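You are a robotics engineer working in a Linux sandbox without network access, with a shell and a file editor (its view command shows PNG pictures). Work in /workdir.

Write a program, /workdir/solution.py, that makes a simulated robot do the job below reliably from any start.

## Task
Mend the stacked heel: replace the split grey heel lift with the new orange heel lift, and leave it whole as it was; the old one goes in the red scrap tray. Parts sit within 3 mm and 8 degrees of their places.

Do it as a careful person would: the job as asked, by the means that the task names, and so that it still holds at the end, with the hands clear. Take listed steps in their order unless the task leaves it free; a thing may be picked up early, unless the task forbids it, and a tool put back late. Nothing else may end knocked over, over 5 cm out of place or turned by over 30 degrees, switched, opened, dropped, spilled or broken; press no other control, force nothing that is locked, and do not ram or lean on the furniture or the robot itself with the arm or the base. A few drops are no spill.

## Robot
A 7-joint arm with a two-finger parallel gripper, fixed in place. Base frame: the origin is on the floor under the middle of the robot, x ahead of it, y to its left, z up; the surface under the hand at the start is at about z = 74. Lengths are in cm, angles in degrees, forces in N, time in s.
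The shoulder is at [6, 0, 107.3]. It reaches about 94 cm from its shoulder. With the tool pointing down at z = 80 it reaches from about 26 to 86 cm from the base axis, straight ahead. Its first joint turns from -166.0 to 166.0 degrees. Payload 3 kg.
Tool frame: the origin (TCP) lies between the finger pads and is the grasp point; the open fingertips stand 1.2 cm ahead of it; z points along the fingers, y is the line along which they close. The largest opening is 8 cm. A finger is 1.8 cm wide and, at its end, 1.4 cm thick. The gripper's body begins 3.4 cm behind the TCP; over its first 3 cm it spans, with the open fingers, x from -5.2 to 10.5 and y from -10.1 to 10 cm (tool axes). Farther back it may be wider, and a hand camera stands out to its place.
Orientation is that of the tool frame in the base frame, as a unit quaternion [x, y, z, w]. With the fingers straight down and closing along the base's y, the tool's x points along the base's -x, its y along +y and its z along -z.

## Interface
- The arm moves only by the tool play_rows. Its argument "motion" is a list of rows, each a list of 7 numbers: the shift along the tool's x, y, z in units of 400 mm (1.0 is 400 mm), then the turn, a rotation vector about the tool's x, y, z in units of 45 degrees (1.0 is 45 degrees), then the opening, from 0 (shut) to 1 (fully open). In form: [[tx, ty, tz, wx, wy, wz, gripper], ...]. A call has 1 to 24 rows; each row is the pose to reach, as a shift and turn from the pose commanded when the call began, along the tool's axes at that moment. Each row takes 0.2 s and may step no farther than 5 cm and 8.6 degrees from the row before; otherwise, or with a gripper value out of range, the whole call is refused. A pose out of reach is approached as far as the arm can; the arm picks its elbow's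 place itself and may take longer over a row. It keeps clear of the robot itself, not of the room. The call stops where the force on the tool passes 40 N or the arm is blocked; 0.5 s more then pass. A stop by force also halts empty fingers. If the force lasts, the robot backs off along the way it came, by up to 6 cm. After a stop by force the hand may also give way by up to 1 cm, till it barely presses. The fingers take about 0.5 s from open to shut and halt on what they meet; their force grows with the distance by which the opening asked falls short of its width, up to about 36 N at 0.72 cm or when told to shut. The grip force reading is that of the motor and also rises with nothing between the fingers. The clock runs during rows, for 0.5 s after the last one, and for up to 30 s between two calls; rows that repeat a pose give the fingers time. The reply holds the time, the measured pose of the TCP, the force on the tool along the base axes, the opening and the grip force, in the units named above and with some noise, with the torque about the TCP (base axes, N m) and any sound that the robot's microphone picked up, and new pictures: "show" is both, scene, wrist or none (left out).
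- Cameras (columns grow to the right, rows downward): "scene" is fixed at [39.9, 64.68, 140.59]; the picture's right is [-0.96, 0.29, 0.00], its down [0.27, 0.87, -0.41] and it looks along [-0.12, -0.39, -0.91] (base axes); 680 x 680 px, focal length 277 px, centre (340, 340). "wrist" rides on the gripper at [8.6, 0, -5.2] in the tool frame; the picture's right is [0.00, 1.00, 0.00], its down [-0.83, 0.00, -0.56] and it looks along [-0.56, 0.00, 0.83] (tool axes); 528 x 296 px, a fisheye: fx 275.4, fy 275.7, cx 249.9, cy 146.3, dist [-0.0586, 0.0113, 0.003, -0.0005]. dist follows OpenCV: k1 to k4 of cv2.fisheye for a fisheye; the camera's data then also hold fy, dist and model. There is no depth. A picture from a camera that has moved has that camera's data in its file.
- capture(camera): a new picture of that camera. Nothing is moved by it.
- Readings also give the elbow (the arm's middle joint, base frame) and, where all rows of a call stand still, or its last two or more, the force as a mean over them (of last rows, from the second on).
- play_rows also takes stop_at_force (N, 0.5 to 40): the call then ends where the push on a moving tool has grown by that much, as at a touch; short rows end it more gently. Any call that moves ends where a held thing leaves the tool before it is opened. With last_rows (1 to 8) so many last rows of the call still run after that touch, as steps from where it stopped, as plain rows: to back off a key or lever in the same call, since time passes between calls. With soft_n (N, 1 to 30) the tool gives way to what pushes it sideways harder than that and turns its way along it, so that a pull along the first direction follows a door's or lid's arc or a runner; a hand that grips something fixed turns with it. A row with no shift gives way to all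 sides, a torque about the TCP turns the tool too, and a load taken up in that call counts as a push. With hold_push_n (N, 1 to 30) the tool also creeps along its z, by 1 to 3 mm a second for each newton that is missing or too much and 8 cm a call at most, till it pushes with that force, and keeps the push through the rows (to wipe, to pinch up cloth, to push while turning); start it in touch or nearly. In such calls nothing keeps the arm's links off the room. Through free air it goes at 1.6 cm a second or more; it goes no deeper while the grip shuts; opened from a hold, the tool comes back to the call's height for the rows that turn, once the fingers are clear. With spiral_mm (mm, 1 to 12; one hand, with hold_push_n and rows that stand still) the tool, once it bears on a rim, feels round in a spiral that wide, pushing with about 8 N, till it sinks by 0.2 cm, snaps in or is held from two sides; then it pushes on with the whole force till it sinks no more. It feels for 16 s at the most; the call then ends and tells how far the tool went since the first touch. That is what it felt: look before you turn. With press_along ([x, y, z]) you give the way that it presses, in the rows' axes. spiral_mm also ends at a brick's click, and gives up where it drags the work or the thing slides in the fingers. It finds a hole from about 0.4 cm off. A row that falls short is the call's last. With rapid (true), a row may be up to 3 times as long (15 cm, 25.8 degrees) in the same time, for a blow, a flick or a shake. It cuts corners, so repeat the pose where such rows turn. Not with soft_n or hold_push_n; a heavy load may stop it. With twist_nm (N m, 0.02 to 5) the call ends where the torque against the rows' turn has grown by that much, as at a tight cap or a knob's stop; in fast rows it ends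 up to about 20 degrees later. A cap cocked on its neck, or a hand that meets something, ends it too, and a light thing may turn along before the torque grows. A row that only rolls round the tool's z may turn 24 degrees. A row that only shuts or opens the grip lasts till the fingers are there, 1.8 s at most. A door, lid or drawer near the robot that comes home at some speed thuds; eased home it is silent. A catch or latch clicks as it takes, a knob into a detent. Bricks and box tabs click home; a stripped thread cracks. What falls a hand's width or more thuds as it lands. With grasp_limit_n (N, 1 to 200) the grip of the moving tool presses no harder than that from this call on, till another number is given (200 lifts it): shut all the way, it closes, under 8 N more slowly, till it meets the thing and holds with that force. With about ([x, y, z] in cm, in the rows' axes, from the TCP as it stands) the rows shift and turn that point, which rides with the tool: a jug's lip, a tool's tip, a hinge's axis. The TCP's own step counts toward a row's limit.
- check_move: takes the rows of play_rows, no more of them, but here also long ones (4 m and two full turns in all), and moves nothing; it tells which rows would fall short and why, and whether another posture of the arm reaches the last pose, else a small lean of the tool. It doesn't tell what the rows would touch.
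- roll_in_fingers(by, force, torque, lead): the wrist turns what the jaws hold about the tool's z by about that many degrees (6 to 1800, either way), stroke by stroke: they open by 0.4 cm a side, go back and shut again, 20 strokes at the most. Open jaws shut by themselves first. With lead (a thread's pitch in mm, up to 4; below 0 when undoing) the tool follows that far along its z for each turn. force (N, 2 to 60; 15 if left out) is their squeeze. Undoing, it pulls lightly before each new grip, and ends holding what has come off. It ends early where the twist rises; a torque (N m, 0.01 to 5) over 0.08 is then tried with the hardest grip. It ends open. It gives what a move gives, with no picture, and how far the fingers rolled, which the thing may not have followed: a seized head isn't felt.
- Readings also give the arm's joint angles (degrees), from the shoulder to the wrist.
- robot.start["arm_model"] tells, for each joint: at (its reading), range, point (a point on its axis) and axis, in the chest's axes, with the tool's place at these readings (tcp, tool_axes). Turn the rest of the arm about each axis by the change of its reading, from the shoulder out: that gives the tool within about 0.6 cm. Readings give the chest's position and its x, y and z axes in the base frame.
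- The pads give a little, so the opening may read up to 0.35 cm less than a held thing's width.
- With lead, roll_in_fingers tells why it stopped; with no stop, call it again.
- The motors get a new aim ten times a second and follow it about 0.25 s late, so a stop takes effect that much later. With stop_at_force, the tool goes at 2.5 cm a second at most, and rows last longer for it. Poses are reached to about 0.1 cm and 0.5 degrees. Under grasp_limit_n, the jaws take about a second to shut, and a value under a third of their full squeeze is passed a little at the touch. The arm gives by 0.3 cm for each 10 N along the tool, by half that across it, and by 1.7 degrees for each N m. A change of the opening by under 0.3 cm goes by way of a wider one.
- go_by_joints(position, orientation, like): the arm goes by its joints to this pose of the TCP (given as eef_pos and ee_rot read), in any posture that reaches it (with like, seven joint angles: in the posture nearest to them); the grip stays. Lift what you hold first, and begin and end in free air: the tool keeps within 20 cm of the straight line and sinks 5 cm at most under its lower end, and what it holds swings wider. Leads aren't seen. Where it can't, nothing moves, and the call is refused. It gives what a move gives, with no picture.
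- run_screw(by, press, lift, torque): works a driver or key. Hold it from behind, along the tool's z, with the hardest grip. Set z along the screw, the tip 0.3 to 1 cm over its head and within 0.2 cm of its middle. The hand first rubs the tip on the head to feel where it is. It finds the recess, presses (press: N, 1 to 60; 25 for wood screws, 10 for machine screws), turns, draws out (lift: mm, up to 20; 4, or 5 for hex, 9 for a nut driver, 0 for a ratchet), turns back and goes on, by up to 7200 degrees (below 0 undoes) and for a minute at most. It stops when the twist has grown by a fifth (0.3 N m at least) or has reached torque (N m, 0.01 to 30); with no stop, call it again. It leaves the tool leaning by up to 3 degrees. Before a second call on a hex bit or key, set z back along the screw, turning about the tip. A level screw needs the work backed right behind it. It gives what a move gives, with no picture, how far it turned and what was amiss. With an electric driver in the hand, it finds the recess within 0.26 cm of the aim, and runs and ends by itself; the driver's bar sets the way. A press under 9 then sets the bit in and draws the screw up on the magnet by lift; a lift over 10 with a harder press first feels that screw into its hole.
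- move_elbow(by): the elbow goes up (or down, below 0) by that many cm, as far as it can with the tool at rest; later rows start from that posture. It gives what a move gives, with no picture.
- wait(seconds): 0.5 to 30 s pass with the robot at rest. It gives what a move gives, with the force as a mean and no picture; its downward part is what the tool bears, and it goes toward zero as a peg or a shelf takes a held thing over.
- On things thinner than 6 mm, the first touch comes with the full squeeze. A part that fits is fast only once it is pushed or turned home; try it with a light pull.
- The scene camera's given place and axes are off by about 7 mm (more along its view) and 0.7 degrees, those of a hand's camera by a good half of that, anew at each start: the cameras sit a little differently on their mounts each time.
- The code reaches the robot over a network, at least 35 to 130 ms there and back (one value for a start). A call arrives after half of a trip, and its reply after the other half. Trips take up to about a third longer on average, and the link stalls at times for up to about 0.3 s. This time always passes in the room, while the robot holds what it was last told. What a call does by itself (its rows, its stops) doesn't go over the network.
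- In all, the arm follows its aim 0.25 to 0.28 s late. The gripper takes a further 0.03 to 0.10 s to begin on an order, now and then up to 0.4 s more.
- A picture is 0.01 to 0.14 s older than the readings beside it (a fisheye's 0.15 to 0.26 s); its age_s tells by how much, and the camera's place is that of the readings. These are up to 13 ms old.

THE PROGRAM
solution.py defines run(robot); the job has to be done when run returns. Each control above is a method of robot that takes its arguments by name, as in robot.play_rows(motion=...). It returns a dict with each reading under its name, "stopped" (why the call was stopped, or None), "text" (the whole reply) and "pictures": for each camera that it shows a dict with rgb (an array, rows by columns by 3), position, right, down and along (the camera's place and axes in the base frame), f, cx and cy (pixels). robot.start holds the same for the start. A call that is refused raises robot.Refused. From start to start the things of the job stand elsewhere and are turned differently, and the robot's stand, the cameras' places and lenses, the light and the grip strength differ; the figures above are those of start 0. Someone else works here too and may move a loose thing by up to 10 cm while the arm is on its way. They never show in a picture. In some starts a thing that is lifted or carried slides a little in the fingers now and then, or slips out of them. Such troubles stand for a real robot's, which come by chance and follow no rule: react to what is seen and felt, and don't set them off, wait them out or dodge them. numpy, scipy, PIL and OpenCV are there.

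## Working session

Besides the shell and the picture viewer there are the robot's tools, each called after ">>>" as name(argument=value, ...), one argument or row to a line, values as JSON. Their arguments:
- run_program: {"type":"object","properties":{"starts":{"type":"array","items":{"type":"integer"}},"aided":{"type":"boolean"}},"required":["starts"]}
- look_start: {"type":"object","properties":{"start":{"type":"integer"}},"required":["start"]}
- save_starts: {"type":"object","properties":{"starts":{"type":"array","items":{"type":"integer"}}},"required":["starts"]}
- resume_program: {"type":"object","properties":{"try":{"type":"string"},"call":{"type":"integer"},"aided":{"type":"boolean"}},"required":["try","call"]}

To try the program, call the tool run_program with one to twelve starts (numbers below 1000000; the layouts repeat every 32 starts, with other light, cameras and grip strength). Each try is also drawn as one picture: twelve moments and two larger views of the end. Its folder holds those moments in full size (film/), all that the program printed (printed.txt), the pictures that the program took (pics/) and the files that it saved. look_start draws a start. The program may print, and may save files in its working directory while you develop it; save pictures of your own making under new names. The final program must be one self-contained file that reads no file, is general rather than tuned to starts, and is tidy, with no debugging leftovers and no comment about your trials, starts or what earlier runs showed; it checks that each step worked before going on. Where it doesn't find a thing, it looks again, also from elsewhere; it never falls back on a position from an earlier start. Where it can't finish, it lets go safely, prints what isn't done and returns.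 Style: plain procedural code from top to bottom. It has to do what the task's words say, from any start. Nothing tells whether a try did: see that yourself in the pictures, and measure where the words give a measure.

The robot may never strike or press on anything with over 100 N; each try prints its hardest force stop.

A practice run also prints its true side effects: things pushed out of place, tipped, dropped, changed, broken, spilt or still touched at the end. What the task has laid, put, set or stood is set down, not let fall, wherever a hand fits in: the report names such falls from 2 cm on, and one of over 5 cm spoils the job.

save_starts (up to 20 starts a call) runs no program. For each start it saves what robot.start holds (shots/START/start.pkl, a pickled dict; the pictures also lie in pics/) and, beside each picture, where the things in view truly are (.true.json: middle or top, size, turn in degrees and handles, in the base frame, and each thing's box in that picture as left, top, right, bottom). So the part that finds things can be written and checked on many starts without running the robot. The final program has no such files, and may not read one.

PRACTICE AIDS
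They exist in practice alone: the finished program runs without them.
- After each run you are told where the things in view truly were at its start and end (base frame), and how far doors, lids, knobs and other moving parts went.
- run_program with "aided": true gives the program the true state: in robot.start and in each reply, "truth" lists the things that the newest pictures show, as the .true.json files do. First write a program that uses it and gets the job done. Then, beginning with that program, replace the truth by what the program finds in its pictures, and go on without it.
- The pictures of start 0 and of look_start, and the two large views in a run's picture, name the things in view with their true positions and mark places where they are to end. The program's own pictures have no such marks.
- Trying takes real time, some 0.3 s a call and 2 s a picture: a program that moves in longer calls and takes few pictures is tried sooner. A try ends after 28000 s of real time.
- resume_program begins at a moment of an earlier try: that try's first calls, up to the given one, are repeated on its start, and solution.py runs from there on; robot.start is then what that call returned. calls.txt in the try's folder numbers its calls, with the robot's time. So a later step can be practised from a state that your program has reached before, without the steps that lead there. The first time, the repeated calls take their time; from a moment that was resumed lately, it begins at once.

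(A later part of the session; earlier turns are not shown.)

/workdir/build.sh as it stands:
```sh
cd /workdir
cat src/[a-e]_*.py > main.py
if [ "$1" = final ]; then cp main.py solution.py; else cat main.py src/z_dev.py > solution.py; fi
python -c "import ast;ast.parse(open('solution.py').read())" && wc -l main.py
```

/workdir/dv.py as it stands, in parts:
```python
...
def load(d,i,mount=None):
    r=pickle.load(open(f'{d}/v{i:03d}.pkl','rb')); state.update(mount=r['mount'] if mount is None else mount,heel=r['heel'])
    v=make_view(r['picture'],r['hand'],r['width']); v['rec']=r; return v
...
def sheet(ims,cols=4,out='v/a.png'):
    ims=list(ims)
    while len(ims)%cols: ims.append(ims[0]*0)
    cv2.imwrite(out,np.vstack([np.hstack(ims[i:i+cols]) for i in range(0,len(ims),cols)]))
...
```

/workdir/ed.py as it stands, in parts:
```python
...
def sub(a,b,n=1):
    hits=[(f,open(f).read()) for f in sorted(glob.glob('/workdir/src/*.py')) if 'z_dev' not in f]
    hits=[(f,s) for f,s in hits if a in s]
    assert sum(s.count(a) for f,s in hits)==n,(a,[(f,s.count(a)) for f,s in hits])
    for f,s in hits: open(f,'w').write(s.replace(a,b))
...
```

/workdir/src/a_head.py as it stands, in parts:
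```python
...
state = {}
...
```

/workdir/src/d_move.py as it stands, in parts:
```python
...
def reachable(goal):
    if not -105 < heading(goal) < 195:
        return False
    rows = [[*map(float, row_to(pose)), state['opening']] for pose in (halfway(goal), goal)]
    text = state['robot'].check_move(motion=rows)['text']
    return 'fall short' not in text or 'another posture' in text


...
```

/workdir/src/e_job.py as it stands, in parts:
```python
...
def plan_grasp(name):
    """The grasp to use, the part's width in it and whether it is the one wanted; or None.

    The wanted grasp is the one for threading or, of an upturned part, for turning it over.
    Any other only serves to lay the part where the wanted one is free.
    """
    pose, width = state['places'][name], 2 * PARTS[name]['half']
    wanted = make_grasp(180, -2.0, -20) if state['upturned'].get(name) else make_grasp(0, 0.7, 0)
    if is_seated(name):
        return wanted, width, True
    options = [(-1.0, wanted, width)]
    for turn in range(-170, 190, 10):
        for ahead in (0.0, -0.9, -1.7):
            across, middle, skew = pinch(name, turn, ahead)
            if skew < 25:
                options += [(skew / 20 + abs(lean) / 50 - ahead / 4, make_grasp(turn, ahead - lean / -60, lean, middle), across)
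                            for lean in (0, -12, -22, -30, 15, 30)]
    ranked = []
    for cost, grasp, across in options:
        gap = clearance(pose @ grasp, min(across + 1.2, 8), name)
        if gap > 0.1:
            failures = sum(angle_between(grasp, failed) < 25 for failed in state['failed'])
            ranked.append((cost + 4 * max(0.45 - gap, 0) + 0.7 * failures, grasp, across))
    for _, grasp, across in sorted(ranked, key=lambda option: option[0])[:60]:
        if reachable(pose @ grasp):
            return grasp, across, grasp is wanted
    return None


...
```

```bash
cd /workdir && cat ed.py summ.py dv.py && python - <<'E'
from ed import *
sub("""    text = state['robot'].check_move(motion=rows)['text']
    return 'fall short' not in text or 'another posture' in text
""","""    return 'fall short' not in state['robot'].check_move(motion=rows)['text']
""")
sub("ahead - lean / -60","ahead + lean / 60")
E
sh build.sh; ls runs
```

```text
import glob
def sub(a,b,n=1):
    hits=[(f,open(f).read()) for f in sorted(glob.glob('/workdir/src/*.py')) if 'z_dev' not in f]
    hits=[(f,s) for f,s in hits if a in s]
    assert sum(s.count(a) for f,s in hits)==n,(a,[(f,s.count(a)) for f,s in hits])
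    for f,s in hits: open(f,'w').write(s.replace(a,b))
def func(name,new):
    import re
    for f in sorted(glob.glob('/workdir/src/[a-e]*.py')):
        s=open(f).read(); i=s.find('def '+name+'(')
        if i<0: continue
        m=re.search(r'\n\n\n(?=\S)|\n*\Z',s[i:]); j=i+m.start()
        open(f,'w').write(s[:i]+new.strip('\n')+s[j:] if new else s[:i]+s[i+m.end():]); return
    raise KeyError(name)
import sys,re,os
for d in sys.argv[1:]:
    L=[re.sub(' +',' ',l.strip()) for l in open(d+'/log.txt')]
    fits=[l for l in L if ' fit v' in l]
    print('==',d,L[-1][:60],'| picks',sum(' pick ->' in l for l in L),'|',open(d+'/printed.txt').read().strip()[:150])
    cal=True
    for l in L:
        bad=any(k in l for k in ('MOVED','STOP','thud','-> False','Traceback','Error','search ','FLIP','NOTE')) and 'is_seated' not in l and 'in_tray' not in l and 'search orange' not in l
        if 'feel_top ->' in l: cal=False
        m=re.search(r' fit v\d+ (\w+) H?\[(.*?)\] ([\d.]+) (\w+) \[(.*?)\]( err \[(.*?)\] (\S+))?',l)
        if m:
            if float(m[3])<.66 or m[1]!=m[4]: bad=True
            if m[7] and not cal and ' H[' in l:
                e=[float(x) for x in m[7].split()]; h=[float(x) for x in m[2].split()]
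                if abs(e[0])>.15 or abs(e[1])>.15 or abs(e[2]-.07)>.2 or abs(e[3])>1.5 or abs(abs(h[4])-float(m[8]))>2.2: bad=True
        if 'clutter' in l and float(l.split()[-1])>.03: bad=True
        if 'spot_tray' in l and 'None' in l: bad=True
        if bad: print('  ',l[:200])
import sys,pickle,glob,os
exec(open('/workdir/main.py').read())
np.set_printoptions(suppress=True,precision=2,linewidth=200)
def load(d,i,mount=None):
    r=pickle.load(open(f'{d}/v{i:03d}.pkl','rb')); state.update(mount=r['mount'] if mount is None else mount,heel=r['heel'])
    v=make_view(r['picture'],r['hand'],r['width']); v['rec']=r; return v
def fits(d):
    f=open(d+'/fits.pkl','rb'); o=[]
    while True:
        try: o.append(pickle.load(f))
        except EOFError: return o
def draw(v,name,pose,sc=2.2,size=(480,360),txt=''):
    px,n,sh=outline_pixels(v,name,pose); m=match_outline(v,name,pose,2); c=px.mean()
    im=(255*(v['rgb'][...,::-1]/255.)**.65).astype(np.uint8); im[~v['free']]=im[~v['free']]*[1,.8,.8]
    im=cv2.warpAffine(im,np.array([[sc,0,size[0]/2-sc*c.real],[0,sc,size[1]/2-sc*c.imag]]),size,flags=cv2.INTER_CUBIC)
    off,found=nearest_edges(v,px,n,2,name=="rubber")
    for q,s,g in zip(px,sh,found&(abs(off)<1)):
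        if s: q=(q-c)*sc; cv2.circle(im,(int(round(q.real+size[0]/2)),int(round(q.imag+size[1]/2))),1,(0,255,0) if g else (0,0,255),-1)
    cv2.putText(im,txt,(5,16),0,.5,(0,255,255),1); return im
def sheet(ims,cols=4,out='v/a.png'):
    ims=list(ims)
    while len(ims)%cols: ims.append(ims[0]*0)
    cv2.imwrite(out,np.vstack([np.hstack(ims[i:i+cols]) for i in range(0,len(ims),cols)]))
if __name__=='__main__':
    d=sys.argv[1]; F=fits(d); ims=[]
    for i in map(int,sys.argv[2:]):
        f=[f for f in F if f['view']==i][-1]; v=load(d,i); ims.append(draw(v,f['name'],f['pose'],txt=f"v{i} {f['name']} {f['share']:.2f}"))
    sheet(ims,min(4,len(ims)))
1003 main.py
003_start0
004_start0
005_start0
005_start13
006_start0
006_start1
006_start13
007_start0
007_start1
007_start2
007_start3
007_start4
008_start1
009_start0
010_start13
010_start15
010_start16
010_start18
010_start25
010_start32
011_start21
```

>>> run_program(
  starts=[25,5,6,7,8,9],
  aided=true,
)

```text
start 25: the program ran to its end; ended at 421 s after 269 calls; force stops 0; side effects: none; picture: runs/012_start25/film.png
truly, at the start (base frame, cm): beige heel lift middle [33.3, 60.2, 86.3], turned 45.0 degrees; new orange heel lift middle [51.1, 53.9, 76.0], turned 45.0 degrees; brown heel lift middle [33.4, 60.3, 87.7], turned 45.0 degrees; cream heel lift middle [33.5, 60.4, 88.4], turned 45.0 degrees; rubber top piece middle [33.5, 60.4, 89.3], turned 45.0 degrees; split grey heel lift middle [33.4, 60.3, 87.0], turned 45.0 degrees; scrap top [59.1, 48.8, 75.3], turned 135.0 degrees; heeling stand middle [39.7, 66.6, 82.1], turned 45.0 degrees
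truly, at the end (base frame, cm): beige heel lift middle [33.3, 60.3, 86.3], turned 45.0 degrees; new orange heel lift middle [33.4, 60.4, 87.0], turned 45.0 degrees; brown heel lift middle [33.4, 60.3, 87.7], turned 45.0 degrees; cream heel lift middle [33.5, 60.5, 88.4], turned 45.0 degrees; rubber top piece middle [33.5, 60.4, 89.3], turned 45.0 degrees; split grey heel lift middle [58.7, 49.1, 75.6], turned -45.0 degrees; scrap top [59.1, 48.8, 75.3], turned 135.0 degrees; heeling stand middle [39.7, 66.6, 82.1], turned 45.0 degrees; heel board middle [39.7, 66.6, 74.8], turned -45.0 degrees; red scrap tray middle [59.1, 48.8, 76.3], turned 135.0 degrees; heel leaflet middle [58.1, 87.4, 87.3], turned -47.0 degrees
The heel is mended and the split lift is in the scrap tray.

start 5: the program ran to its end; ended at 345 s after 220 calls; force stops 0; side effects: none; picture: runs/012_start5/film.png
truly, at the start (base frame, cm): beige heel lift middle [33.3, 67.3, 86.3], turned 45.0 degrees; new orange heel lift middle [51.1, 61.0, 76.0], turned 45.0 degrees; brown heel lift middle [33.4, 67.4, 87.7], turned 45.0 degrees; cream heel lift middle [33.5, 67.4, 88.4], turned 45.0 degrees; rubber top piece middle [33.5, 67.5, 89.3], turned 45.0 degrees; split grey heel lift middle [33.4, 67.3, 87.0], turned 45.0 degrees; scrap top [60.2, 53.2, 75.3], turned -45.0 degrees
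truly, at the end (base frame, cm): beige heel lift middle [33.4, 67.3, 86.3], turned 45.0 degrees; new orange heel lift middle [33.4, 67.4, 87.0], turned 45.0 degrees; brown heel lift middle [33.5, 67.4, 87.7], turned 45.0 degrees; cream heel lift middle [33.5, 67.4, 88.4], turned 45.0 degrees; rubber top piece middle [33.5, 67.5, 89.3], turned 45.0 degrees; split grey heel lift middle [60.0, 53.2, 75.6], turned -46.0 degrees; scrap top [60.2, 53.2, 75.3], turned -45.0 degrees; heeling stand middle [39.7, 73.7, 82.1], turned 45.0 degrees; heel board middle [39.7, 73.7, 74.8], turned -45.0 degrees; red scrap tray middle [60.2, 53.2, 76.3], turned -45.0 degrees; heel leaflet middle [62.2, 89.8, 87.3], turned -49.0 degrees
The heel is mended and the split lift is in the scrap tray.

start 6: the program ran to its end; ended at 378 s after 256 calls; force stops 0; side effects: none; picture: runs/012_start6/film.png
truly, at the start (base frame, cm): new orange heel lift middle [54.6, 57.5, 76.0], turned 45.0 degrees; brown heel lift middle [36.9, 63.9, 87.7], turned 45.0 degrees; rubber top piece middle [37.0, 63.9, 89.3], turned 45.0 degrees; split grey heel lift middle [36.9, 63.8, 87.0], turned 45.0 degrees; scrap top [63.8, 49.7, 75.3], turned -45.0 degrees
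truly, at the end (base frame, cm): beige heel lift middle [36.9, 63.7, 86.3], turned 45.0 degrees; new orange heel lift middle [37.0, 63.9, 87.0], turned 45.0 degrees; brown heel lift middle [37.0, 64.0, 87.7], turned 45.0 degrees; cream heel lift middle [36.9, 64.0, 88.4], turned 45.0 degrees; rubber top piece middle [37.0, 63.9, 89.3], turned 45.0 degrees; split grey heel lift middle [63.4, 49.9, 75.6], turned -45.0 degrees; scrap top [63.8, 49.7, 75.3], turned -45.0 degrees; heeling stand middle [43.2, 70.2, 82.1], turned 45.0 degrees; heel board middle [43.2, 70.2, 74.8], turned -45.0 degrees; heel leaflet middle [62.0, 89.3, 87.3], turned -43.0 degrees; red scrap tray middle [63.8, 49.7, 76.3], turned -45.0 degrees
The heel is mended and the split lift is in the scrap tray.

start 7: the program ran to its end; ended at 360 s after 246 calls; force stops 0; side effects: none; picture: runs/012_start7/film.png
truly, at the start (base frame, cm): beige heel lift middle [40.4, 60.2, 86.3], turned 45.0 degrees; new orange heel lift middle [58.1, 53.9, 76.0], turned 45.0 degrees; brown heel lift middle [40.5, 60.3, 87.7], turned 45.0 degrees; cream heel lift middle [40.5, 60.3, 88.4], turned 45.0 degrees; rubber top piece middle [40.6, 60.4, 89.3], turned 45.0 degrees; split grey heel lift middle [40.5, 60.3, 87.0], turned 45.0 degrees; scrap top [67.3, 46.1, 75.3], turned -45.0 degrees
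truly, at the end (base frame, cm): beige heel lift middle [40.4, 60.3, 86.3], turned 45.0 degrees; new orange heel lift middle [40.6, 60.3, 87.0], turned 45.0 degrees; brown heel lift middle [40.5, 60.4, 87.7], turned 45.0 degrees; cream heel lift middle [40.6, 60.4, 88.4], turned 45.0 degrees; rubber top piece middle [40.6, 60.4, 89.3], turned 45.0 degrees; split grey heel lift middle [66.8, 46.3, 75.6], turned -44.0 degrees; scrap top [67.3, 46.1, 75.3], turned -45.0 degrees; heeling stand middle [46.8, 66.6, 82.1], turned 45.0 degrees; heel board middle [46.8, 66.6, 74.8], turned -45.0 degrees; red scrap tray middle [67.3, 46.1, 76.3], turned -45.0 degrees; heel leaflet middle [63.8, 88.0, 87.3], turned -43.0 degrees
The heel is mended and the split lift is in the scrap tray.

start 8: the program ran to its end; ended at 460 s after 380 calls; force stops 0; side effects: none; picture: runs/012_start8/film.png
truly, at the start (base frame, cm): beige heel lift middle [40.4, 60.2, 86.3], turned 45.0 degrees; new orange heel lift middle [58.1, 53.9, 76.0], turned 45.0 degrees; brown heel lift middle [40.5, 60.3, 87.7], turned 45.0 degrees; cream heel lift middle [40.5, 60.3, 88.4], turned 45.0 degrees; rubber top piece middle [40.6, 60.4, 89.3], turned 45.0 degrees; split grey heel lift middle [40.5, 60.3, 87.0], turned 45.0 degrees; scrap top [67.3, 46.1, 75.3], turned -45.0 degrees; heeling stand middle [46.8, 66.6, 82.1], turned 45.0 degrees
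truly, at the end (base frame, cm): beige heel lift middle [40.4, 60.3, 86.3], turned 45.0 degrees; new orange heel lift middle [40.4, 60.3, 87.0], turned 45.0 degrees; brown heel lift middle [40.5, 60.4, 87.7], turned 45.0 degrees; cream heel lift middle [23.0, 57.3, 74.3], turned 45.0 degrees; rubber top piece middle [37.5, 43.4, 74.4], turned 45.0 degrees; split grey heel lift middle [67.1, 46.4, 75.6], turned -45.0 degrees; scrap top [67.3, 46.1, 75.3], turned -45.0 degrees; heeling stand middle [46.8, 66.6, 82.1], turned 45.0 degrees; heel board middle [46.8, 66.6, 74.8], turned -45.0 degrees; heel leaflet middle [69.3, 83.5, 87.3], turned -43.0 degrees; red scrap tray middle [67.3, 46.1, 76.3], turned -45.0 degrees
Stopped: the cream part was not seen well enough. Not done: stack the orange, brown, cream and rubber parts; press the rubber home.

start 9: the program ran to its end; ended at 352 s after 230 calls; force stops 0; side effects: none; picture: runs/012_start9/film.png
truly, at the start (base frame, cm): beige heel lift middle [40.4, 46.1, 86.3], turned 45.0 degrees; new orange heel lift middle [58.1, 39.8, 76.0], turned 45.0 degrees; brown heel lift middle [40.5, 46.2, 87.7], turned 45.0 degrees; cream heel lift middle [40.5, 46.2, 88.4], turned 45.0 degrees; rubber top piece middle [40.6, 46.3, 89.3], turned 45.0 degrees; split grey heel lift middle [40.4, 46.1, 87.0], turned 45.0 degrees; scrap top [67.3, 32.0, 75.3], turned -45.0 degrees; heeling stand middle [46.8, 52.5, 82.1], turned 45.0 degrees
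truly, at the end (base frame, cm): beige heel lift middle [40.4, 46.1, 86.3], turned 45.0 degrees; new orange heel lift middle [58.1, 39.8, 76.0], turned 45.0 degrees; brown heel lift middle [40.5, 46.2, 87.7], turned 45.0 degrees; cream heel lift middle [23.3, 42.8, 74.3], turned 43.0 degrees; rubber top piece middle [37.9, 29.2, 74.4], turned 45.0 degrees; split grey heel lift middle [40.4, 46.1, 87.0], turned 45.0 degrees; heeling stand middle [46.8, 52.5, 82.1], turned 45.0 degrees; heel leaflet middle [69.5, 68.6, 87.3], turned -46.0 degrees; heel board middle [46.8, 52.5, 74.8], turned -45.0 degrees; red scrap tray middle [67.3, 32.0, 76.3], turned -45.0 degrees
Stopped: the cream part was not seen well enough. Not done: take off the rubber, cream and brown parts; scrap the grey lift; stack the orange, brown, cream and rubber parts; press the rubber home.
```

```bash
cd /workdir && python summ.py runs/012_start{25,5,6,7}; echo; grep -n "cream" runs/012_start9/log.txt | cut -c1-220 | head -70
```

```text
== runs/012_start25 421.2 END real 556 s heel [33.43 60.33 88.92 44.95 0. 0. ] m | picks 9 | The heel is mended and the split lift is in the scrap tray.
   47.5 fit v11 orange [ 9.21 -18.21 -14.15 -90.04 0. 0. ] 0.61 orange [-0.25 0.39 0.49] err [ 1.17 -1.17 -0.9 -90.08] 0
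   47.5 fit v11 orange [ 8.8 -18.2 -14.37 -84.95 -8.51 10.86] 0.49 orange [-0.24 0.39 0.46] err [ 0.76 -1.16 -1.12 -84.99] 0
   47.5 fit v11 orange [ 10.01 -18.62 -15.04 0.43 -6.05 -24.44] 0.64 orange [-0.23 0.39 0.46] err [ 1.97 -1.59 -1.79 0.38] 0
   47.5 fit v11 orange [ -4.29 -10.36 -1.26 -95.32 0. 0. ] 0.38 brown [-0.43 0.4 0.03] err [-12.32 6.69 11.99 -95.36] 0
   47.5 search -> v11
   159.8 is_scrapped grey -> False
   194.9 spot_tray v24 -> None
   200.0 spot_tray v25 -> None
   203.4 spot_tray v26 -> None
   211.3 fit v28 orange [ 8.88 -19.39 -15.11 5.51 0. 0. ] 0.34 orange [-0.04 0.35 0.38] err [ 0.84 -2.36 -1.86 5.47] 0
   211.3 fit v28 orange [ 9.05 -18.14 -16.05 3.81 -11.85 18.29] 0.32 orange [-0.01 0.38 0.44] err [ 1.01 -1.11 -2.8 3.76] 0
   252.5 MOVED new orange heel lift [ 9.3 64.5 74.4] [ 9.4 64.9 74.3] 45.0 0
   261.2 MOVED new orange heel lift [ 9.4 64.8 74.3] [ 7.7 65.2 74.4] 46.0 0
   262.1 MOVED new orange heel lift [ 7.7 65.2 74.4] [ 2.5 66.8 74.3] 48.0 0
   262.1 fit v31 orange [-15.04 20.9 -15.5 -2.83 0. 0. ] 0.20 cream [-0.01 0. 0.01] err [ 1.91 -5.65 -0.55 -5.87] 0
   262.1 fit v31 orange [-15.22 20.91 -15.57 10.2 6.96 -1.58] 0.26 cream [-0. 0. 0.01] err [ 1.72 -5.63 -0.62 7.15] 0
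   295.0 fit v33 orange H[-0.84 0. -1.32 -0.51 5. -0.86] 0.64 orange [-0.53 0.45 0.46] err [-0.12 -0.03 0.32 -0.56] 8
== runs/012_start5 344.5 END real 485 s heel [33.43 67.4 88.9 44.93 0. 0. ] mou | picks 8 | The heel is mended and the split lift is in the scrap tray.
   48.7 search -> v11
   150.7 is_scrapped grey -> False
== runs/012_start6 378.2 END real 519 s heel [36.96 63.87 88.9 44.98 0. 0. ] mo | picks 9 | The heel is mended and the split lift is in the scrap tray.
   48.0 search -> v11
   148.4 is_scrapped grey -> False
   182.8 spot_tray v24 -> None
   187.8 spot_tray v25 -> None
   190.9 spot_tray v26 -> None
   194.5 spot_tray v27 -> None
   205.1 fit v29 orange [ 8.38 -17.33 -13.47 3.2 0. 0. ] 0.42 orange [-0.22 0.41 0.51] err [ 0.34 -0.35 -0.24 3.18] 0
   264.2 STOP stopped in row 11: the held thing left the tool; the commanded pose is now the measured one [27.6, 54.51, 89.54] 0.82
   265.6 search brown
   268.5 search -> v34
== runs/012_start7 359.8 END real 485 s heel [40.52 60.33 88.89 45.14 0. 0. ] m | picks 8 | The heel is mended and the split lift is in the scrap tray.
   45.7 fit v11 orange [ 8.76 -17.17 -13.59 -171.9 0. 0. ] 0.53 orange [-0.23 0.38 0.46] err [ 0.85 -0.18 -0.37 -171.76] 0
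   45.7 fit v11 orange [ 8.85 -17.18 -13.52 -172. 1.7 1.91] 0.61 orange [-0.23 0.38 0.45] err [ 0.94 -0.19 -0.3 -171.86] 0
   45.7 fit v11 orange [ -2.92 -11.12 -1.84 173.03 0. 0. ] 0.36 cream [-0.22 0.03 0.02] err [-10.84 5.84 11.38 173.17] 0
   45.7 search -> v11
   155.6 is_scrapped grey -> False
   191.1 spot_tray v24 -> None
   196.1 spot_tray v25 -> None
   199.1 spot_tray v26 -> None
   202.8 spot_tray v27 -> None

40:  80.2  bring cream park is_aside
41:  80.2    sight cream
42:  84.8      fit v15 cream [-0.01  0.04 -0.75 -0.13  0.    0.  ] 0.95 cream [ 0.02 -0.02  0.03] err [ 0.05  0.05  0.07 -0.07] 0
43:  84.8    pick cream [0.7  0.   1.28 0.   0.   0.  ] 4.95 gap 0.13
48: 102.2      fit v16 cream H[-0.71  0.01 -1.37  0.17 -0.64  0.38] 0.89 cream [-0.06 -0.02  0.03] err [ 0.07  0.03  0.04 -0.06] 0
53: 106.1    sight cream
54: 106.1      search cream
55: 109.7        fit v17 cream [  9.84  41.98 -14.98 165.82   0.     0.  ] 0.57 cream [ 0.17 -0.01  0.  ] err [ 23.27  33.06  -0.06 167.88] 0
56: 109.7        fit v17 cream [ 10.32  40.83 -15.57 170.46  11.54 -24.04] 0.57 cream [ 0.18 -0.01  0.  ] err [ 23.79  31.93  -0.65 172.52] 0
57: 109.7        fit v17 cream [ 23.09  27.42 -12.89 -11.04   0.     0.  ] 0.55 cream [0.09 0.01 0.02] err [37.04 18.99  2.03 -8.98] 0
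58: 109.7        fit v17 cream [ 23.36  25.95 -13.47 -10.38  22.19 -36.29] 0.70 cream [0.06 0.01 0.02] err [37.36 17.54  1.45 -8.31] 0
59: 109.7        fit v17 cream [-29.79  43.04 -13.55 -88.78   0.     0.  ] 0.46 cream [ 0.09 -0.01  0.  ] err [-16.37  32.7    1.37 -86.71] 0
60: 109.7        fit v17 cream [-29.58  43.36 -13.01 -88.45 -37.87  -1.63] 0.41 cream [0.1 0.  0. ] err [-16.17  33.03   1.91 -86.39] 0
61: 109.7        fit v17 cream [  6.35 -22.08 -12.78 149.18   0.     0.  ] 0.47 brown [-0.77  0.4   0.03] err [ 22.09 -31.07   2.14 151.24] 0
62: 109.7        fit v17 cream [-5.26 11.69 -1.74 79.69  0.    0.  ] 0.33 cream [ 0.21 -0.02  0.01] err [ 9.27  2.26 13.18 81.75] 0
63: 109.7        fit v17 cream [-6.42 11.61 -2.92 80.16  7.07 36.75] 0.96 sole [-0.3   0.07  0.1 ] err [ 8.12  2.13 12.   82.22] 0
64: 109.7        fit v17 cream [-4.76 10.44 -2.36 62.5   0.    0.  ] 0.34 cream [ 0.2  -0.02  0.01] err [ 9.82  1.03 12.56 64.57] 0
65: 109.7        fit v17 cream [-5.75 10.52 -3.45 63.19 18.88 32.84] 0.71 cream [-0.13  0.02  0.03] err [ 8.83  1.07 11.47 65.25] 0
67: 125.5      fit v18 cream [-4.92 10.75 -2.77 55.66  0.    0.  ] 0.21 cream [ 0.21 -0.01 -0.  ] err [ 9.65  1.33 12.15 57.73] 0
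68: 125.5      fit v18+ cream [-6.05 11.71 -3.21 57.42 22.06 30.91] 0.53 cream [ 0.06  0.01 -0.  ] err [ 8.48  2.25 11.71 59.48] 0
69: 125.5      fit v18 cream [ 12.59   9.03 -13.8  -73.98   0.     0.  ] 0.26 cream [ 0.19 -0.01  0.02] err [ 27.21   0.24   1.12 -71.91] 0
70: 125.5      fit v18 cream [ 12.58   9.11 -13.73 -73.38  -1.24  -4.88] 0.35 cream [ 0.2  -0.01  0.02] err [ 27.19   0.32   1.19 -71.32] 0
71: 125.5      fit v18 cream [ -2.64  -5.98 -14.27  91.83   0.     0.  ] 0.39 cream [-0.06  0.02  0.03] err [ 12.53 -15.31   0.65  93.89] 0
72: 125.5      fit v18 cream [ -2.86  -5.96 -14.56  91.12   3.8   24.09] 0.48 cream [-0.06  0.02  0.03] err [ 12.3  -15.29   0.36  93.18] 0
73: 125.5      fit v18 cream [ -63.69   41.76  -13.59 -171.01    0.      0.  ] 0.61 grey [-0.5  -0.06 -0.13] err [ -50.2    30.21    1.33 -168.95] 0
74: 125.5      fit v18 cream [  8.7    8.57 -14.6   72.2    0.     0.  ] 0.30 cream [0.06 0.02 0.03] err [23.33 -0.36  0.32 74.27] 0
75: 125.5      fit v18 cream [  8.36  10.01 -14.9   71.27   1.43  16.08] 0.40 beige [0.02 0.08 0.19] err [22.95  1.07  0.02 73.33] 0
76: 125.5      fit v18 cream [ -2.7   13.28  -1.39 -91.32   0.     0.  ] 0.29 cream [ 0.33 -0.02 -0.01] err [ 11.77   3.94  13.53 -89.26] 0
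77: 125.5      fit v18 cream [ -2.73  14.08  -0.18 -91.9  -21.56  -9.43] 0.60 cream [ 0.36 -0.03 -0.01] err [ 11.72   4.74  14.74 -89.84] 0
78: 125.5      fit v18 cream [  2.59   6.68  -1.65 179.12   0.     0.  ] 0.33 cream [ 0.02 -0.01  0.01] err [  17.3    -2.47   13.27 -178.81] 0
79: 125.5      fit v18 cream [  3.15   6.66  -1.98 178.59  12.06  -0.44] 0.37 cream [-0.06 -0.01  0.01] err [  17.86   -2.47   12.94 -179.35] 0
80: 125.5      search cream
81: 141.0        fit v19 cream [ 15.02 -17.93 -14.04 -89.09   0.     0.  ] 0.44 cream [ 0.08 -0.01  0.02] err [ 30.6  -26.61   0.88 -87.02] 0
82: 141.0        fit v19 cream [ 14.99 -17.4  -14.92 -90.91  -1.79 -18.8 ] 0.53 cream [0.04 0.01 0.02] err [ 30.55 -26.08  -0.   -88.84] 0
83: 141.0        fit v19 cream [  18.95  -24.63  -13.49 -138.68    0.      0.  ] 0.31 cream [0.04 0.01 0.01] err [  34.77  -33.17    1.43 -136.61] 0
84: 141.0        fit v19 cream [  19.42  -24.78  -12.15 -138.35  -28.15  -29.6 ] 0.63 sole [-0.22  0.04  0.05] err [  35.25  -33.31    2.77 -136.28] 0
85: 141.0        fit v19 cream [ 16.17 -19.93 -15.04 -90.7    0.     0.  ] 0.41 cream [ 0.06 -0.    0.02] err [ 31.83 -28.58  -0.12 -88.64] 0
86: 141.0        fit v19 cream [ 15.99 -19.7  -15.78 -87.98   0.88 -18.06] 0.56 cream [ 0.06 -0.    0.03] err [ 31.64 -28.35  -0.86 -85.92] 0
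87: 141.0        fit v19 cream [ -0.38 -31.61 -13.59  88.31   0.     0.  ] 0.44 cream [-0.06  0.01  0.02] err [ 15.7  -40.84   1.33  90.37] 0
88: 141.0        fit v19 cream [  0.13 -31.56 -13.19  85.9    5.78  22.51] 0.53 cream [-0.18  0.02  0.03] err [ 16.21 -40.78   1.73  87.96] 0
89: 141.0        fit v19 cream [ -1.62  -7.07  -3.15 -17.63   0.     0.  ] 0.52 sole [-0.22  0.04  0.06] err [ 13.59 -16.36  11.77 -15.57] 0
90: 141.0        fit v19 cream [  4.86 -11.    -1.13 -96.16   0.     0.  ] 0.39 sole [-0.33  0.04  0.07] err [ 20.2  -20.06  13.79 -94.1 ] 0
91: 151.0        fit v20 cream [ 15.5  -18.43 -14.25 -89.64   0.     0.  ] 0.48 cream [ 0.06 -0.    0.03] err [ 31.1  -27.09   0.67 -87.57] 0
92: 151.0        fit v20 cream [ 15.16 -18.44 -14.94 -89.52   0.71 -20.33] 0.54 cream [0.05 0.   0.03] err [ 30.77 -27.12  -0.02 -87.46] 0
93: 151.0        fit v20 cream [  19.24  -24.79  -13.57 -143.26    0.      0.  ] 0.50 cream [0.02 0.01 0.01] err [  35.07  -33.32    1.35 -141.2 ] 0
94: 151.0        fit v20 cream [  19.47  -25.09  -12.35 -142.69  -26.43  -26.39] 0.61 sole [-0.23  0.04  0.06] err [  35.31  -33.61    2.57 -140.63] 0
95: 151.0        fit v20 cream [ 17.01 -20.24 -15.43 -88.66   0.     0.  ] 0.39 cream [ 0.06 -0.    0.03] err [ 32.68 -28.85  -0.51 -86.6 ] 0
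96: 151.0        fit v20 cream [ 15.99 -20.48 -16.9  -90.41   3.71 -44.59] 0.58 cream [0.03 0.03 0.04] err [ 31.67 -29.13  -1.98 -88.35] 0
97: 151.0        fit v20 cream [  6.2  -11.78 -13.94 139.5    0.     0.  ] 0.49 cream [0.03 0.01 0.  ] err [ 21.57 -20.79   0.98 141.57] 0
98: 151.0        fit v20 cream [  6.25 -12.85 -12.11 139.84 -30.8  -25.77] 0.54 orange [-0.49  0.42  0.52] err [ 21.65 -21.86   2.81 141.9 ] 0
99: 151.0        fit v20 cream [ -2.87  -4.69  -3.13 -30.44   0.     0.  ] 0.37 sole [-0.14  0.12  0.1 ] err [ 12.25 -14.03  11.79 -28.37] 0
100: 151.0        fit v20 cream [ 8.02  6.93 -2.67 -9.28  0.    0.  ] 0.35 grey [ 0.18 -0.07 -0.13] err [22.71 -2.02 12.25 -7.22] 0
101: 161.8        fit v21 cream [ 19.55 -29.49 -13.64 -97.95   0.     0.  ] 0.24 cream [ 0.09 -0.01  0.01] err [ 35.55 -38.01   1.28 -95.89] 0
102: 161.8        fit v21 cream [ 18.34 -24.33 -12.38 139.01   0.     0.  ] 0.29 cream [ 0.1  -0.    0.01] err [ 34.15 -32.89   2.54 141.07] 0
103: 161.8        fit v21 cream [ 18.84 -24.29 -11.56 138.95 -31.12  22.58] 0.83 cream [-0.05  0.01  0.03] err [ 34.65 -32.83   3.36 141.02] 0
105: 171.6      fit v22 cream [ 18.27 -24.88 -11.8  133.81   0.     0.  ] 0.14 cream [0.01 0.01 0.05] err [ 34.1  -33.44   3.12 135.88] 0
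106: 171.6      fit v22+ cream [ 19.3  -25.09 -11.62 143.91 -33.28  13.95] 0.47 cream [-0.    0.    0.07] err [ 35.14 -33.62   3.3  145.98] 0
107: 171.6      fit v22 cream [ -3.18 -41.75 -14.78 -93.4    0.     0.  ] 0.44 beige [-0.13  0.03  0.07] err [ 13.28 -51.08   0.14 -91.34] 0
108: 171.6      fit v22 cream [  23.79  -38.59  -14.49 -170.13    0.      0.  ] 0.22 beige [-0.29  0.04  0.08] err [  40.11  -46.95    0.43 -168.06] 0
109: 171.6      fit v22 cream [ 10.59 -21.52 -14.13  -1.59   0.     0.  ] 0.34 cream [0.12 0.01 0.02] err [ 26.31 -30.36   0.79   0.48] 0
110: 171.6      fit v22 cream [ 10.53 -21.52 -14.13  -1.38  -0.43   0.19] 0.34 cream [0.12 0.01 0.01] err [ 26.25 -30.36   0.79   0.68] 0
111: 171.6      fit v22 cream [ 17.6  -44.05 -12.92 141.41   0.     0.  ] 0.29 cream [-0.01  0.01  0.08] err [ 34.12 -52.63   2.   143.48] 0
112: 171.6      fit v22 cream [ 17.63 -44.09 -12.76 141.34 -15.91 -19.13] 0.53 cream [-0.03  0.01  0.07] err [ 34.16 -52.67   2.16 143.41] 0
113: 171.6      search cream
114: 182.7        fit v23 cream [ 20.53   2.19 -14.81 -88.54   0.     0.  ] 0.45 cream [ 0.23 -0.03 -0.02] err [ 35.38  -6.31   0.11 -86.47] 0
115: 182.7        fit v23 cream [ 20.05   2.15 -15.34 -93.09 -11.68 -27.78] 0.53 grey [-0.19 -0.12 -0.06] err [ 34.91  -6.37  -0.42 -91.03] 0
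116: 182.7        fit v23 cream [  6.34 -11.49 -13.85   2.48   0.     0.  ] 0.30 cream [ 0.48 -0.01 -0.01] err [ 21.7  -20.49   1.07   4.54] 0
117: 182.7        fit v23 cream [  6.11 -11.94 -14.32   3.34   0.95 -24.34] 0.38 cream [ 0.49 -0.02 -0.01] err [ 21.48 -20.95   0.6    5.41] 0
118: 182.7        fit v23 cream [  5.51  -6.85 -13.63 -32.98   0.     0.  ] 0.34 cream [0.09 0.   0.03] err [ 20.7  -15.89   1.29 -30.92] 0
119: 182.7        fit v23 cream [  5.28  -6.02 -12.97 -29.85 -36.95 -24.09] 0.47 cream [-0.65  0.01  0.03] err [ 20.45 -15.07   1.95 -27.78] 0
```

```bash
cd /workdir && grep -n "cream\|MOVED\|STOP" runs/012_start8/log.txt | cut -c1-220 | head -70
```

```text
41:  83.2  bring cream park is_aside
42:  83.2    sight cream
43:  87.5      fit v15 cream [-0.09 -0.   -0.69  0.16  0.    0.  ] 0.86 cream [ 0.13 -0.03  0.01] err [-0.    0.    0.14  0.12] 0
44:  87.5    pick cream [0.7  0.   1.28 0.   0.   0.  ] 4.95 gap 0.17
49: 105.0      fit v16 cream H[-0.76 -0.03 -1.31  0.05 -0.64  0.45] 0.79 cream [ 0.1  -0.03  0.02] err [-0.02  0.02  0.1   0.08] 0
55: 115.2    sight cream
56: 118.4      fit v17 cream [-14.09  10.09 -14.74  -0.07   0.     0.  ] 0.91 cream [ 0.25 -0.04 -0.01] err [-0.06 -0.    0.19 -0.11] 0
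69: 143.2        STOP stopped in row 9: the held thing left the tool; the commanded pose is now the measured one [30.96, 51.19, 79.01] 1.09
126: 292.9  bring cream thread is_seated
127: 292.9    sight cream
128: 299.8      fit v36 cream [-14.11  10.07 -14.77  -0.05   0.     0.  ] 0.90 cream [ 0.26 -0.04 -0.01] err [-0.08 -0.02  0.16 -0.09] 0
129: 299.8    pick cream [0.7  0.   1.28 0.   0.   0.  ] 4.95 gap 0.61
135: 315.1      STOP stopped in row 11: the held thing left the tool; the commanded pose is now the measured one [24.0, 58.05, 92.01] 1.29
136: 316.5    sight cream
137: 316.5      search cream
138: 319.7        fit v37 cream [ 21.34 -32.18 -13.95 -90.67   0.     0.  ] 0.76 cream [-0.13  0.01  0.03] err [ 35.9  -42.44   0.98 -90.7 ] 0
139: 319.7        fit v37 cream [ 20.6  -32.4  -15.26 -91.19   4.02 -37.21] 0.78 sole [-0.06  0.09  0.  ] err [ 35.16 -42.67  -0.33 -91.23] 0
140: 319.7        fit v37 cream [  8.55 -20.61 -13.73 178.97   0.     0.  ] 0.59 cream [-0.08  0.01  0.04] err [ 23.12 -30.86   1.2  178.94] 0
141: 319.7        fit v37 cream [  8.87 -21.01 -12.36 179.4   -0.44 -37.82] 0.68 sole [-0.44  0.19  0.02] err [ 23.44 -31.27   2.57 179.36] 0
142: 319.7        fit v37 cream [ 21.38  29.57 -14.92 -95.78   0.     0.  ] 0.61 cream [ 0.24 -0.01 -0.01] err [ 35.99  19.3    0.01 -95.82] 0
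143: 319.7        fit v37 cream [ 21.57  29.71 -14.34 -95.74  -2.25 -17.61] 0.67 cream [ 0.27 -0.02 -0.02] err [ 36.18  19.44   0.59 -95.78] 0
144: 319.7        fit v37 cream [  9.66  42.   -14.6  164.89   0.     0.  ] 0.49 cream [ 0.16  0.   -0.  ] err [ 24.27  31.75   0.33 164.85] 0
145: 319.7        fit v37 cream [ 10.3   40.74 -15.29 170.27  14.62 -16.36] 0.43 cream [ 0.16 -0.   -0.01] err [ 24.91  30.49  -0.36 170.24] 0
146: 319.7        fit v37 cream [-4.69 11.91 -2.08 86.22  0.    0.  ] 0.26 cream [ 0.2  -0.01 -0.  ] err [ 9.9   1.67 12.85 86.18] 0
147: 319.7        fit v37 cream [-5.35 11.91 -3.42 86.15  2.92 36.5 ] 0.77 beige [-0.13  0.09  0.18] err [ 9.25  1.66 11.51 86.11] 0
148: 319.7        fit v37 cream [-4.74 11.15 -1.9  80.81  0.    0.  ] 0.29 cream [ 0.21 -0.01 -0.  ] err [ 9.85  0.9  13.03 80.77] 0
149: 319.7        fit v37 cream [-5.47 11.1  -3.32 80.88  6.92 35.96] 0.69 beige [-0.1   0.09  0.16] err [ 9.12  0.85 11.61 80.85] 0
151: 340.4      fit v38 cream [ 20.27 -32.81 -14.4  -89.84   0.     0.  ] 0.51 cream [0.2  0.01 0.03] err [ 34.83 -43.07   0.53 -89.87] 0
152: 340.4      fit v38+ cream [ 20.42 -30.71 -14.04 -95.24  -6.21 -14.95] 0.54 cream [ 0.27 -0.    0.02] err [ 34.98 -40.97   0.89 -95.27] 0
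153: 340.4      fit v38 cream [ 21.14   4.07 -15.33 -91.62   0.     0.  ] 0.54 cream [ 0.3  -0.02 -0.03] err [ 35.72  -6.19  -0.4  -91.66] 0
154: 340.4      fit v38 cream [ 20.84   3.65 -16.15 -93.61 -18.79 -18.82] 0.46 grey [-0.19 -0.13 -0.06] err [ 35.42  -6.61  -1.22 -93.65] 0
155: 340.4      fit v38 cream [ 11.03  17.6  -13.48 -11.31   0.     0.  ] 0.54 beige [0.09 0.11 0.15] err [ 25.62   7.34   1.45 -11.35] 0
156: 340.4      fit v38 cream [ 22.59   0.81 -13.91  90.65   0.     0.  ] 0.50 cream [0.19 0.02 0.01] err [37.17 -9.45  1.02 90.61] 0
157: 340.4      fit v38 cream [ 21.33   1.86 -14.05  88.46   5.76  34.72] 0.52 cream [ 0.38 -0.01 -0.01] err [35.91 -8.41  0.88 88.43] 0
158: 340.4      fit v38 cream [ 22.09  27.98 -13.08   0.07   0.     0.  ] 0.57 cream [ 0.46 -0.01 -0.02] err [36.69 17.72  1.85  0.04] 0
159: 340.4      fit v38 cream [ 22.62  27.42 -14.2   -1.46   6.91 -31.7 ] 0.79 cream [0.36 0.   0.  ] err [37.22 17.16  0.73 -1.49] 0
160: 340.4      fit v38 cream [ 15.52 -11.08  -0.55 -60.78   0.     0.  ] 0.29 grey [ 0.34 -0.04 -0.11] err [ 30.1  -21.34  14.38 -60.82] 0
161: 340.4      fit v38 cream [20.36 -2.9  -0.1  49.45  0.    0.  ] 0.38 grey [ 0.79 -0.1  -0.19] err [ 34.94 -13.16  14.83  49.41] 0
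162: 349.4      fit v39 cream [ 22.55  27.76 -13.77  -2.81   0.     0.  ] 0.50 cream [ 0.45 -0.02 -0.02] err [37.15 17.49  1.16 -2.85] 0
163: 349.4      fit v39+ cream [ 21.95  27.14 -14.93  -2.31   4.95 -34.38] 0.35 cream [ 0.34  0.01 -0.  ] err [36.55 16.87  0.   -2.35] 0
164: 349.4      fit v39 cream [ 20.85   2.92 -15.16 -89.57   0.     0.  ] 0.55 cream [ 0.18 -0.02 -0.04] err [ 35.44  -7.34  -0.23 -89.6 ] 0
165: 349.4      fit v39 cream [ 20.6    2.82 -15.48 -96.9  -11.49 -21.01] 0.45 cream [ 0.1  -0.04 -0.04] err [ 35.18  -7.44  -0.55 -96.93] 0
166: 349.4      fit v39 cream [  8.46  16.36 -13.72  10.22   0.     0.  ] 0.42 sole [0.04 0.12 0.15] err [23.05  6.11  1.21 10.18] 0
167: 349.4      fit v39 cream [ 20.27  29.06 -14.32  89.81   0.     0.  ] 0.66 cream [ 0.49 -0.02 -0.03] err [34.88 18.8   0.61 89.78] 0
168: 349.4      fit v39 cream [ 20.4   28.5  -15.6   91.69  34.01   3.89] 0.70 cream [ 0.43 -0.01 -0.01] err [35.   18.23 -0.67 91.65] 0
169: 349.4      fit v39 cream [ 20.32   1.45 -13.41 -19.21   0.     0.  ] 0.46 cream [ 0.17 -0.01 -0.03] err [ 34.9   -8.81   1.52 -19.25] 0
170: 349.4      fit v39 cream [ 20.24   1.64 -13.72 -19.26  21.31 -18.68] 0.36 cream [ 0.31 -0.01 -0.02] err [ 34.82  -8.62   1.21 -19.29] 0
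171: 349.4      fit v39 cream [17.98 -9.35 -1.63 38.46  0.    0.  ] 0.47 grey [ 0.37 -0.07 -0.18] err [ 32.56 -19.62  13.3   38.42] 0
172: 349.4      fit v39 cream [20.06 -1.72 -0.82 33.13  0.    0.  ] 0.36 grey [ 0.77 -0.1  -0.19] err [ 34.64 -11.98  14.11  33.1 ] 0
173: 358.6      fit v40 cream [ 20.65  29.09 -14.78  91.12   0.     0.  ] 0.51 cream [ 0.47 -0.02 -0.03] err [35.26 18.83  0.15 91.08] 0
174: 358.6      fit v40+ cream [ 20.64  28.31 -15.81  92.69  30.44   1.21] 0.49 cream [ 0.45 -0.02 -0.01] err [35.24 18.05 -0.88 92.65] 0
175: 358.6      fit v40 cream [ 20.49   1.87 -14.69 -88.42   0.     0.  ] 0.46 cream [ 0.15 -0.02 -0.04] err [ 35.08  -8.39   0.24 -88.46] 0
176: 358.6      fit v40 cream [ 20.15   1.82 -15.01 -94.48 -18.3  -22.35] 0.39 grey [-0.18 -0.07 -0.04] err [ 34.74  -8.45  -0.08 -94.52] 0
177: 358.6      fit v40 cream [ 20.78  29.3  -14.79  94.41   0.     0.  ] 0.57 cream [ 0.47 -0.02 -0.03] err [35.38 19.04  0.14 94.37] 0
178: 358.6      fit v40 cream [ 21.21  28.58 -16.19  96.45  34.68   6.17] 0.73 cream [ 0.44 -0.01 -0.01] err [35.81 18.31 -1.26 96.41] 0
179: 358.6      fit v40 cream [ 22.5   -0.72 -12.79 108.05   0.     0.  ] 0.37 cream [0.12 0.02 0.01] err [ 37.08 -10.99   2.14 108.01] 0
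180: 358.6      fit v40 cream [ 21.56   0.52 -11.98 104.7  -17.08  -9.67] 0.47 cream [0.19 0.01 0.  ] err [ 36.14  -9.74   2.95 104.66] 0
181: 358.6      fit v40 cream [  7.89  16.34 -14.64 179.58   0.     0.  ] 0.49 sole [0.02 0.11 0.12] err [ 22.48   6.09   0.29 179.54] 0
182: 358.6      fit v40 cream [  20.49   -0.82   -1.16 -139.53    0.      0.  ] 0.42 grey [ 0.76 -0.1  -0.19] err [  35.07  -11.08   13.77 -139.56] 0
183: 358.6      fit v40 cream [ 19.98  11.72  -0.06 -89.89   0.     0.  ] 0.41 cream [ 0.35 -0.01 -0.01] err [ 34.57   1.46  14.87 -89.93] 0
184: 358.6      fit v40 cream [ 20.34  11.74   0.92 -89.92  -0.57 -27.99] 0.80 grey [ 0.34 -0.12 -0.1 ] err [ 34.93   1.48  15.85 -89.95] 0
185: 370.0      fit v41 cream [ 21.49  28.79 -15.87  90.74   0.     0.  ] 0.51 cream [ 0.44 -0.02 -0.02] err [36.1  18.53 -0.94 90.7 ] 0
186: 370.0      fit v41+ cream [ 21.14  28.17 -16.6   96.42  25.6   -3.16] 0.51 cream [ 0.41 -0.02 -0.02] err [35.75 17.91 -1.67 96.39] 0
187: 370.0      fit v41 cream [ 22.56   1.81 -13.33   1.52   0.     0.  ] 0.42 cream [0.13 0.01 0.  ] err [37.14 -8.46  1.6   1.49] 0
188: 370.0      fit v41 cream [ 22.59   1.64 -13.49  11.88  -5.12  13.4 ] 0.36 cream [0.16 0.01 0.  ] err [37.18 -8.62  1.44 11.84] 0
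189: 370.0      fit v41 cream [ 24.86  30.59 -13.23  88.66   0.     0.  ] 0.41 cream [ 0.38 -0.01 -0.01] err [39.46 20.32  1.7  88.62] 0
190: 370.0      fit v41 cream [ 24.32  30.77 -13.6   86.62   7.88  21.89] 0.56 cream [ 0.4  -0.01 -0.01] err [38.92 20.5   1.33 86.58] 0
191: 370.0      fit v41 cream [ 12.91  23.12 -13.12  14.45   0.     0.  ] 0.44 cream [ 0.44 -0.02 -0.03] err [27.51 12.86  1.81 14.41] 0
192: 370.0      fit v41 cream [ 13.09  23.06 -12.89  11.26  -6.03   4.93] 0.60 cream [ 0.45 -0.02 -0.03] err [27.69 12.8   2.04 11.22] 0
193: 370.0      fit v41 cream [ 22.62  -0.78 -12.97 109.68   0.     0.  ] 0.32 cream [0.1  0.02 0.01] err [ 37.2  -11.05   1.96 109.64] 0
```

```bash
cd /workdir && sed -n 40,54p runs/012_start9/log.txt | cut -c1-220; echo; sed -n 126,137p runs/012_start8/log.txt | cut -c1-200; python - <<'E'
from dv import *
ims=[]
for d,ids in (('runs/012_start9',(16,17,18)),('runs/012_start8',(36,37,38))):
    for i in ids:
        v=load(d,i); ims.append(v['rgb'][...,::-1].copy())
sheet(ims,3)
E
```

```text
  80.2  bring cream park is_aside
  80.2    sight cream
  84.8      fit v15 cream [-0.01  0.04 -0.75 -0.13  0.    0.  ] 0.95 cream [ 0.02 -0.02  0.03] err [ 0.05  0.05  0.07 -0.07] 0
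  84.8    pick cream [0.7  0.   1.28 0.   0.   0.  ] 4.95 gap 0.13
  92.8    lower free left -0.10 [ 0.75  0.01  0.48 -0.29 -0.27 -0.24] [0.3, -0.2, 0.5]
  95.7    shut 4.85 [ 0.75 -0.05  0.59 -0.29 -0.04  0.11] [-0.1, 0.4, -0.6]
  97.2    pick -> True
  97.2    park
 102.2      fit v16 cream H[-0.71  0.01 -1.37  0.17 -0.64  0.38] 0.89 cream [-0.06 -0.02  0.03] err [ 0.07  0.03  0.04 -0.06] 0
 102.2      clutter v16 [-14.    10.   -14.85  -0.     0.     0.  ] -> 0.00
 102.2      set_down [-14.    10.   -14.85  -0.     0.     0.  ]
 104.7        heard: thud
 104.7        STOP stopped in row 7: the held thing left the tool; the commanded pose is now the measured one [24.24, 43.8, 84.12] 0.0
 106.1    sight cream
 106.1      search cream

 292.9  bring cream thread is_seated
 292.9    sight cream
 299.8      fit v36 cream [-14.11  10.07 -14.77  -0.05   0.     0.  ] 0.90 cream [ 0.26 -0.04 -0.01] err [-0.08 -0.02  0.16 -0.09] 0
 299.8    pick cream [0.7  0.   1.28 0.   0.   0.  ] 4.95 gap 0.61
 309.2    lower free left 0.01 [-13.38  10.07 -13.58  -0.19  -0.32  -0.13] [0.5, -0.3, -0.2]
 310.6    shut 4.85 [-13.39  10.06 -13.57  -0.19  -0.32  -0.13] [-0.3, -0.8, 0.2]
 311.8    pick -> True
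 311.8    thread
 315.1      heard: thud
 315.1      STOP stopped in row 11: the held thing left the tool; the commanded pose is now the measured one [24.0, 58.05, 92.01] 1.29
 316.5    sight cream
 316.5      search cream
```

View /workdir/v/a.png

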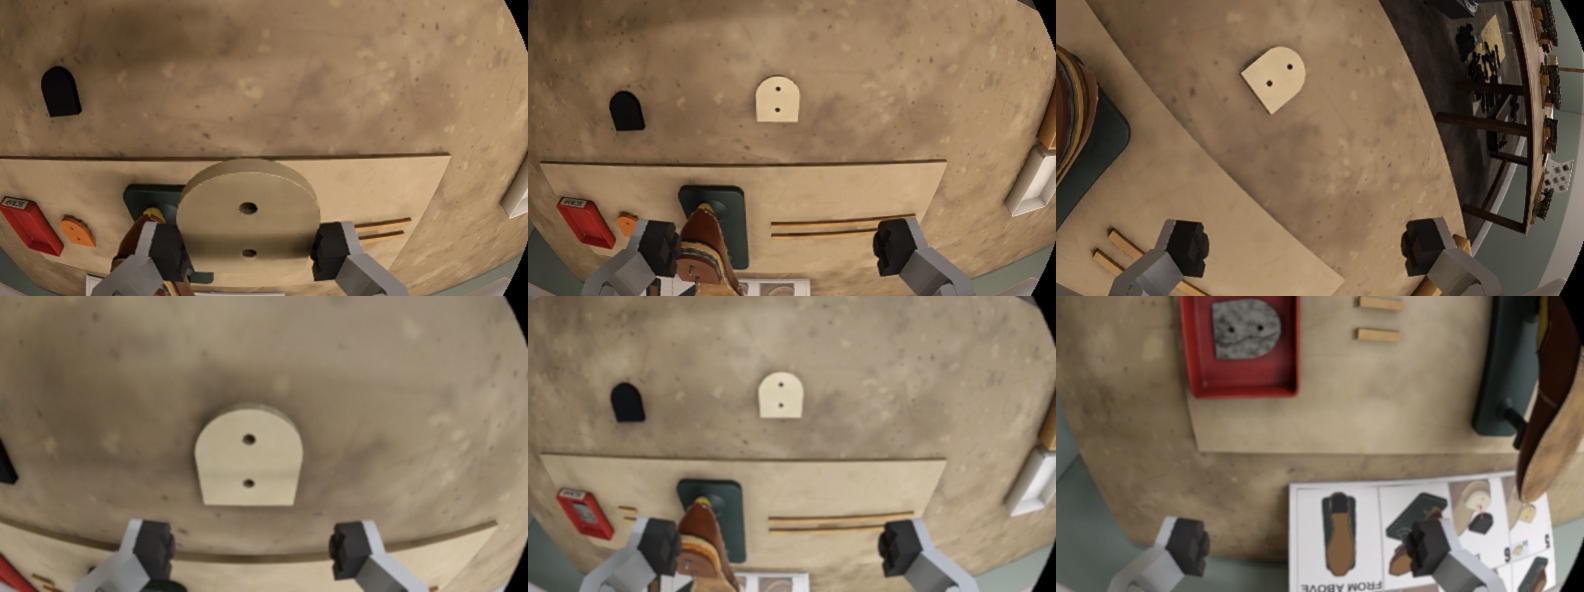

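```bash
cd /workdir && ls runs/012_start9 | head -20; ls runs/012_start9/pics | head; head -30 runs/012_start9/calls.txt | cut -c1-200; nproc; free -g
```

```text
calls.txt
film
film.png
fits.pkl
log.txt
pics
printed.txt
solution.py
v000.pkl
v001.pkl
v002.pkl
v003.pkl
v004.pkl
v005.pkl
v006.pkl
v007.pkl
v008.pkl
v009.pkl
v010.pkl
v011.pkl
000_scene.json
000_scene.png
000_wrist.json
000_wrist.png
003_wrist.json
003_wrist.png
005_wrist.json
005_wrist.png
008_wrist.json
008_wrist.png
1 5.6 s play_rows
2 6.4 s play_rows
3 10.3 s play_rows
4 11.2 s play_rows
5 13.2 s play_rows
6 14.1 s play_rows
7 15.8 s play_rows
8 16.6 s play_rows
9 19.3 s play_rows
10 20.1 s play_rows
11 22.8 s play_rows
12 23.6 s play_rows
13 26.3 s play_rows
14 27.2 s play_rows
15 29.8 s play_rows
16 30.7 s play_rows
17 32.6 s play_rows
18 34.0 s play_rows
19 35.0 s play_rows
20 35.9 s play_rows
21 36.7 s play_rows
22 37.6 s play_rows
23 40.8 s play_rows
24 41.6 s play_rows
25 43.1 s play_rows
26 43.2 s check_move
27 44.4 s play_rows
28 45.3 s play_rows
29 46.3 s check_move
30 47.4 s play_rows
2
               total        used        free      shared  buff/cache   available
Mem:               3           0           3           0           0           3
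Swap:              0           0           0
```

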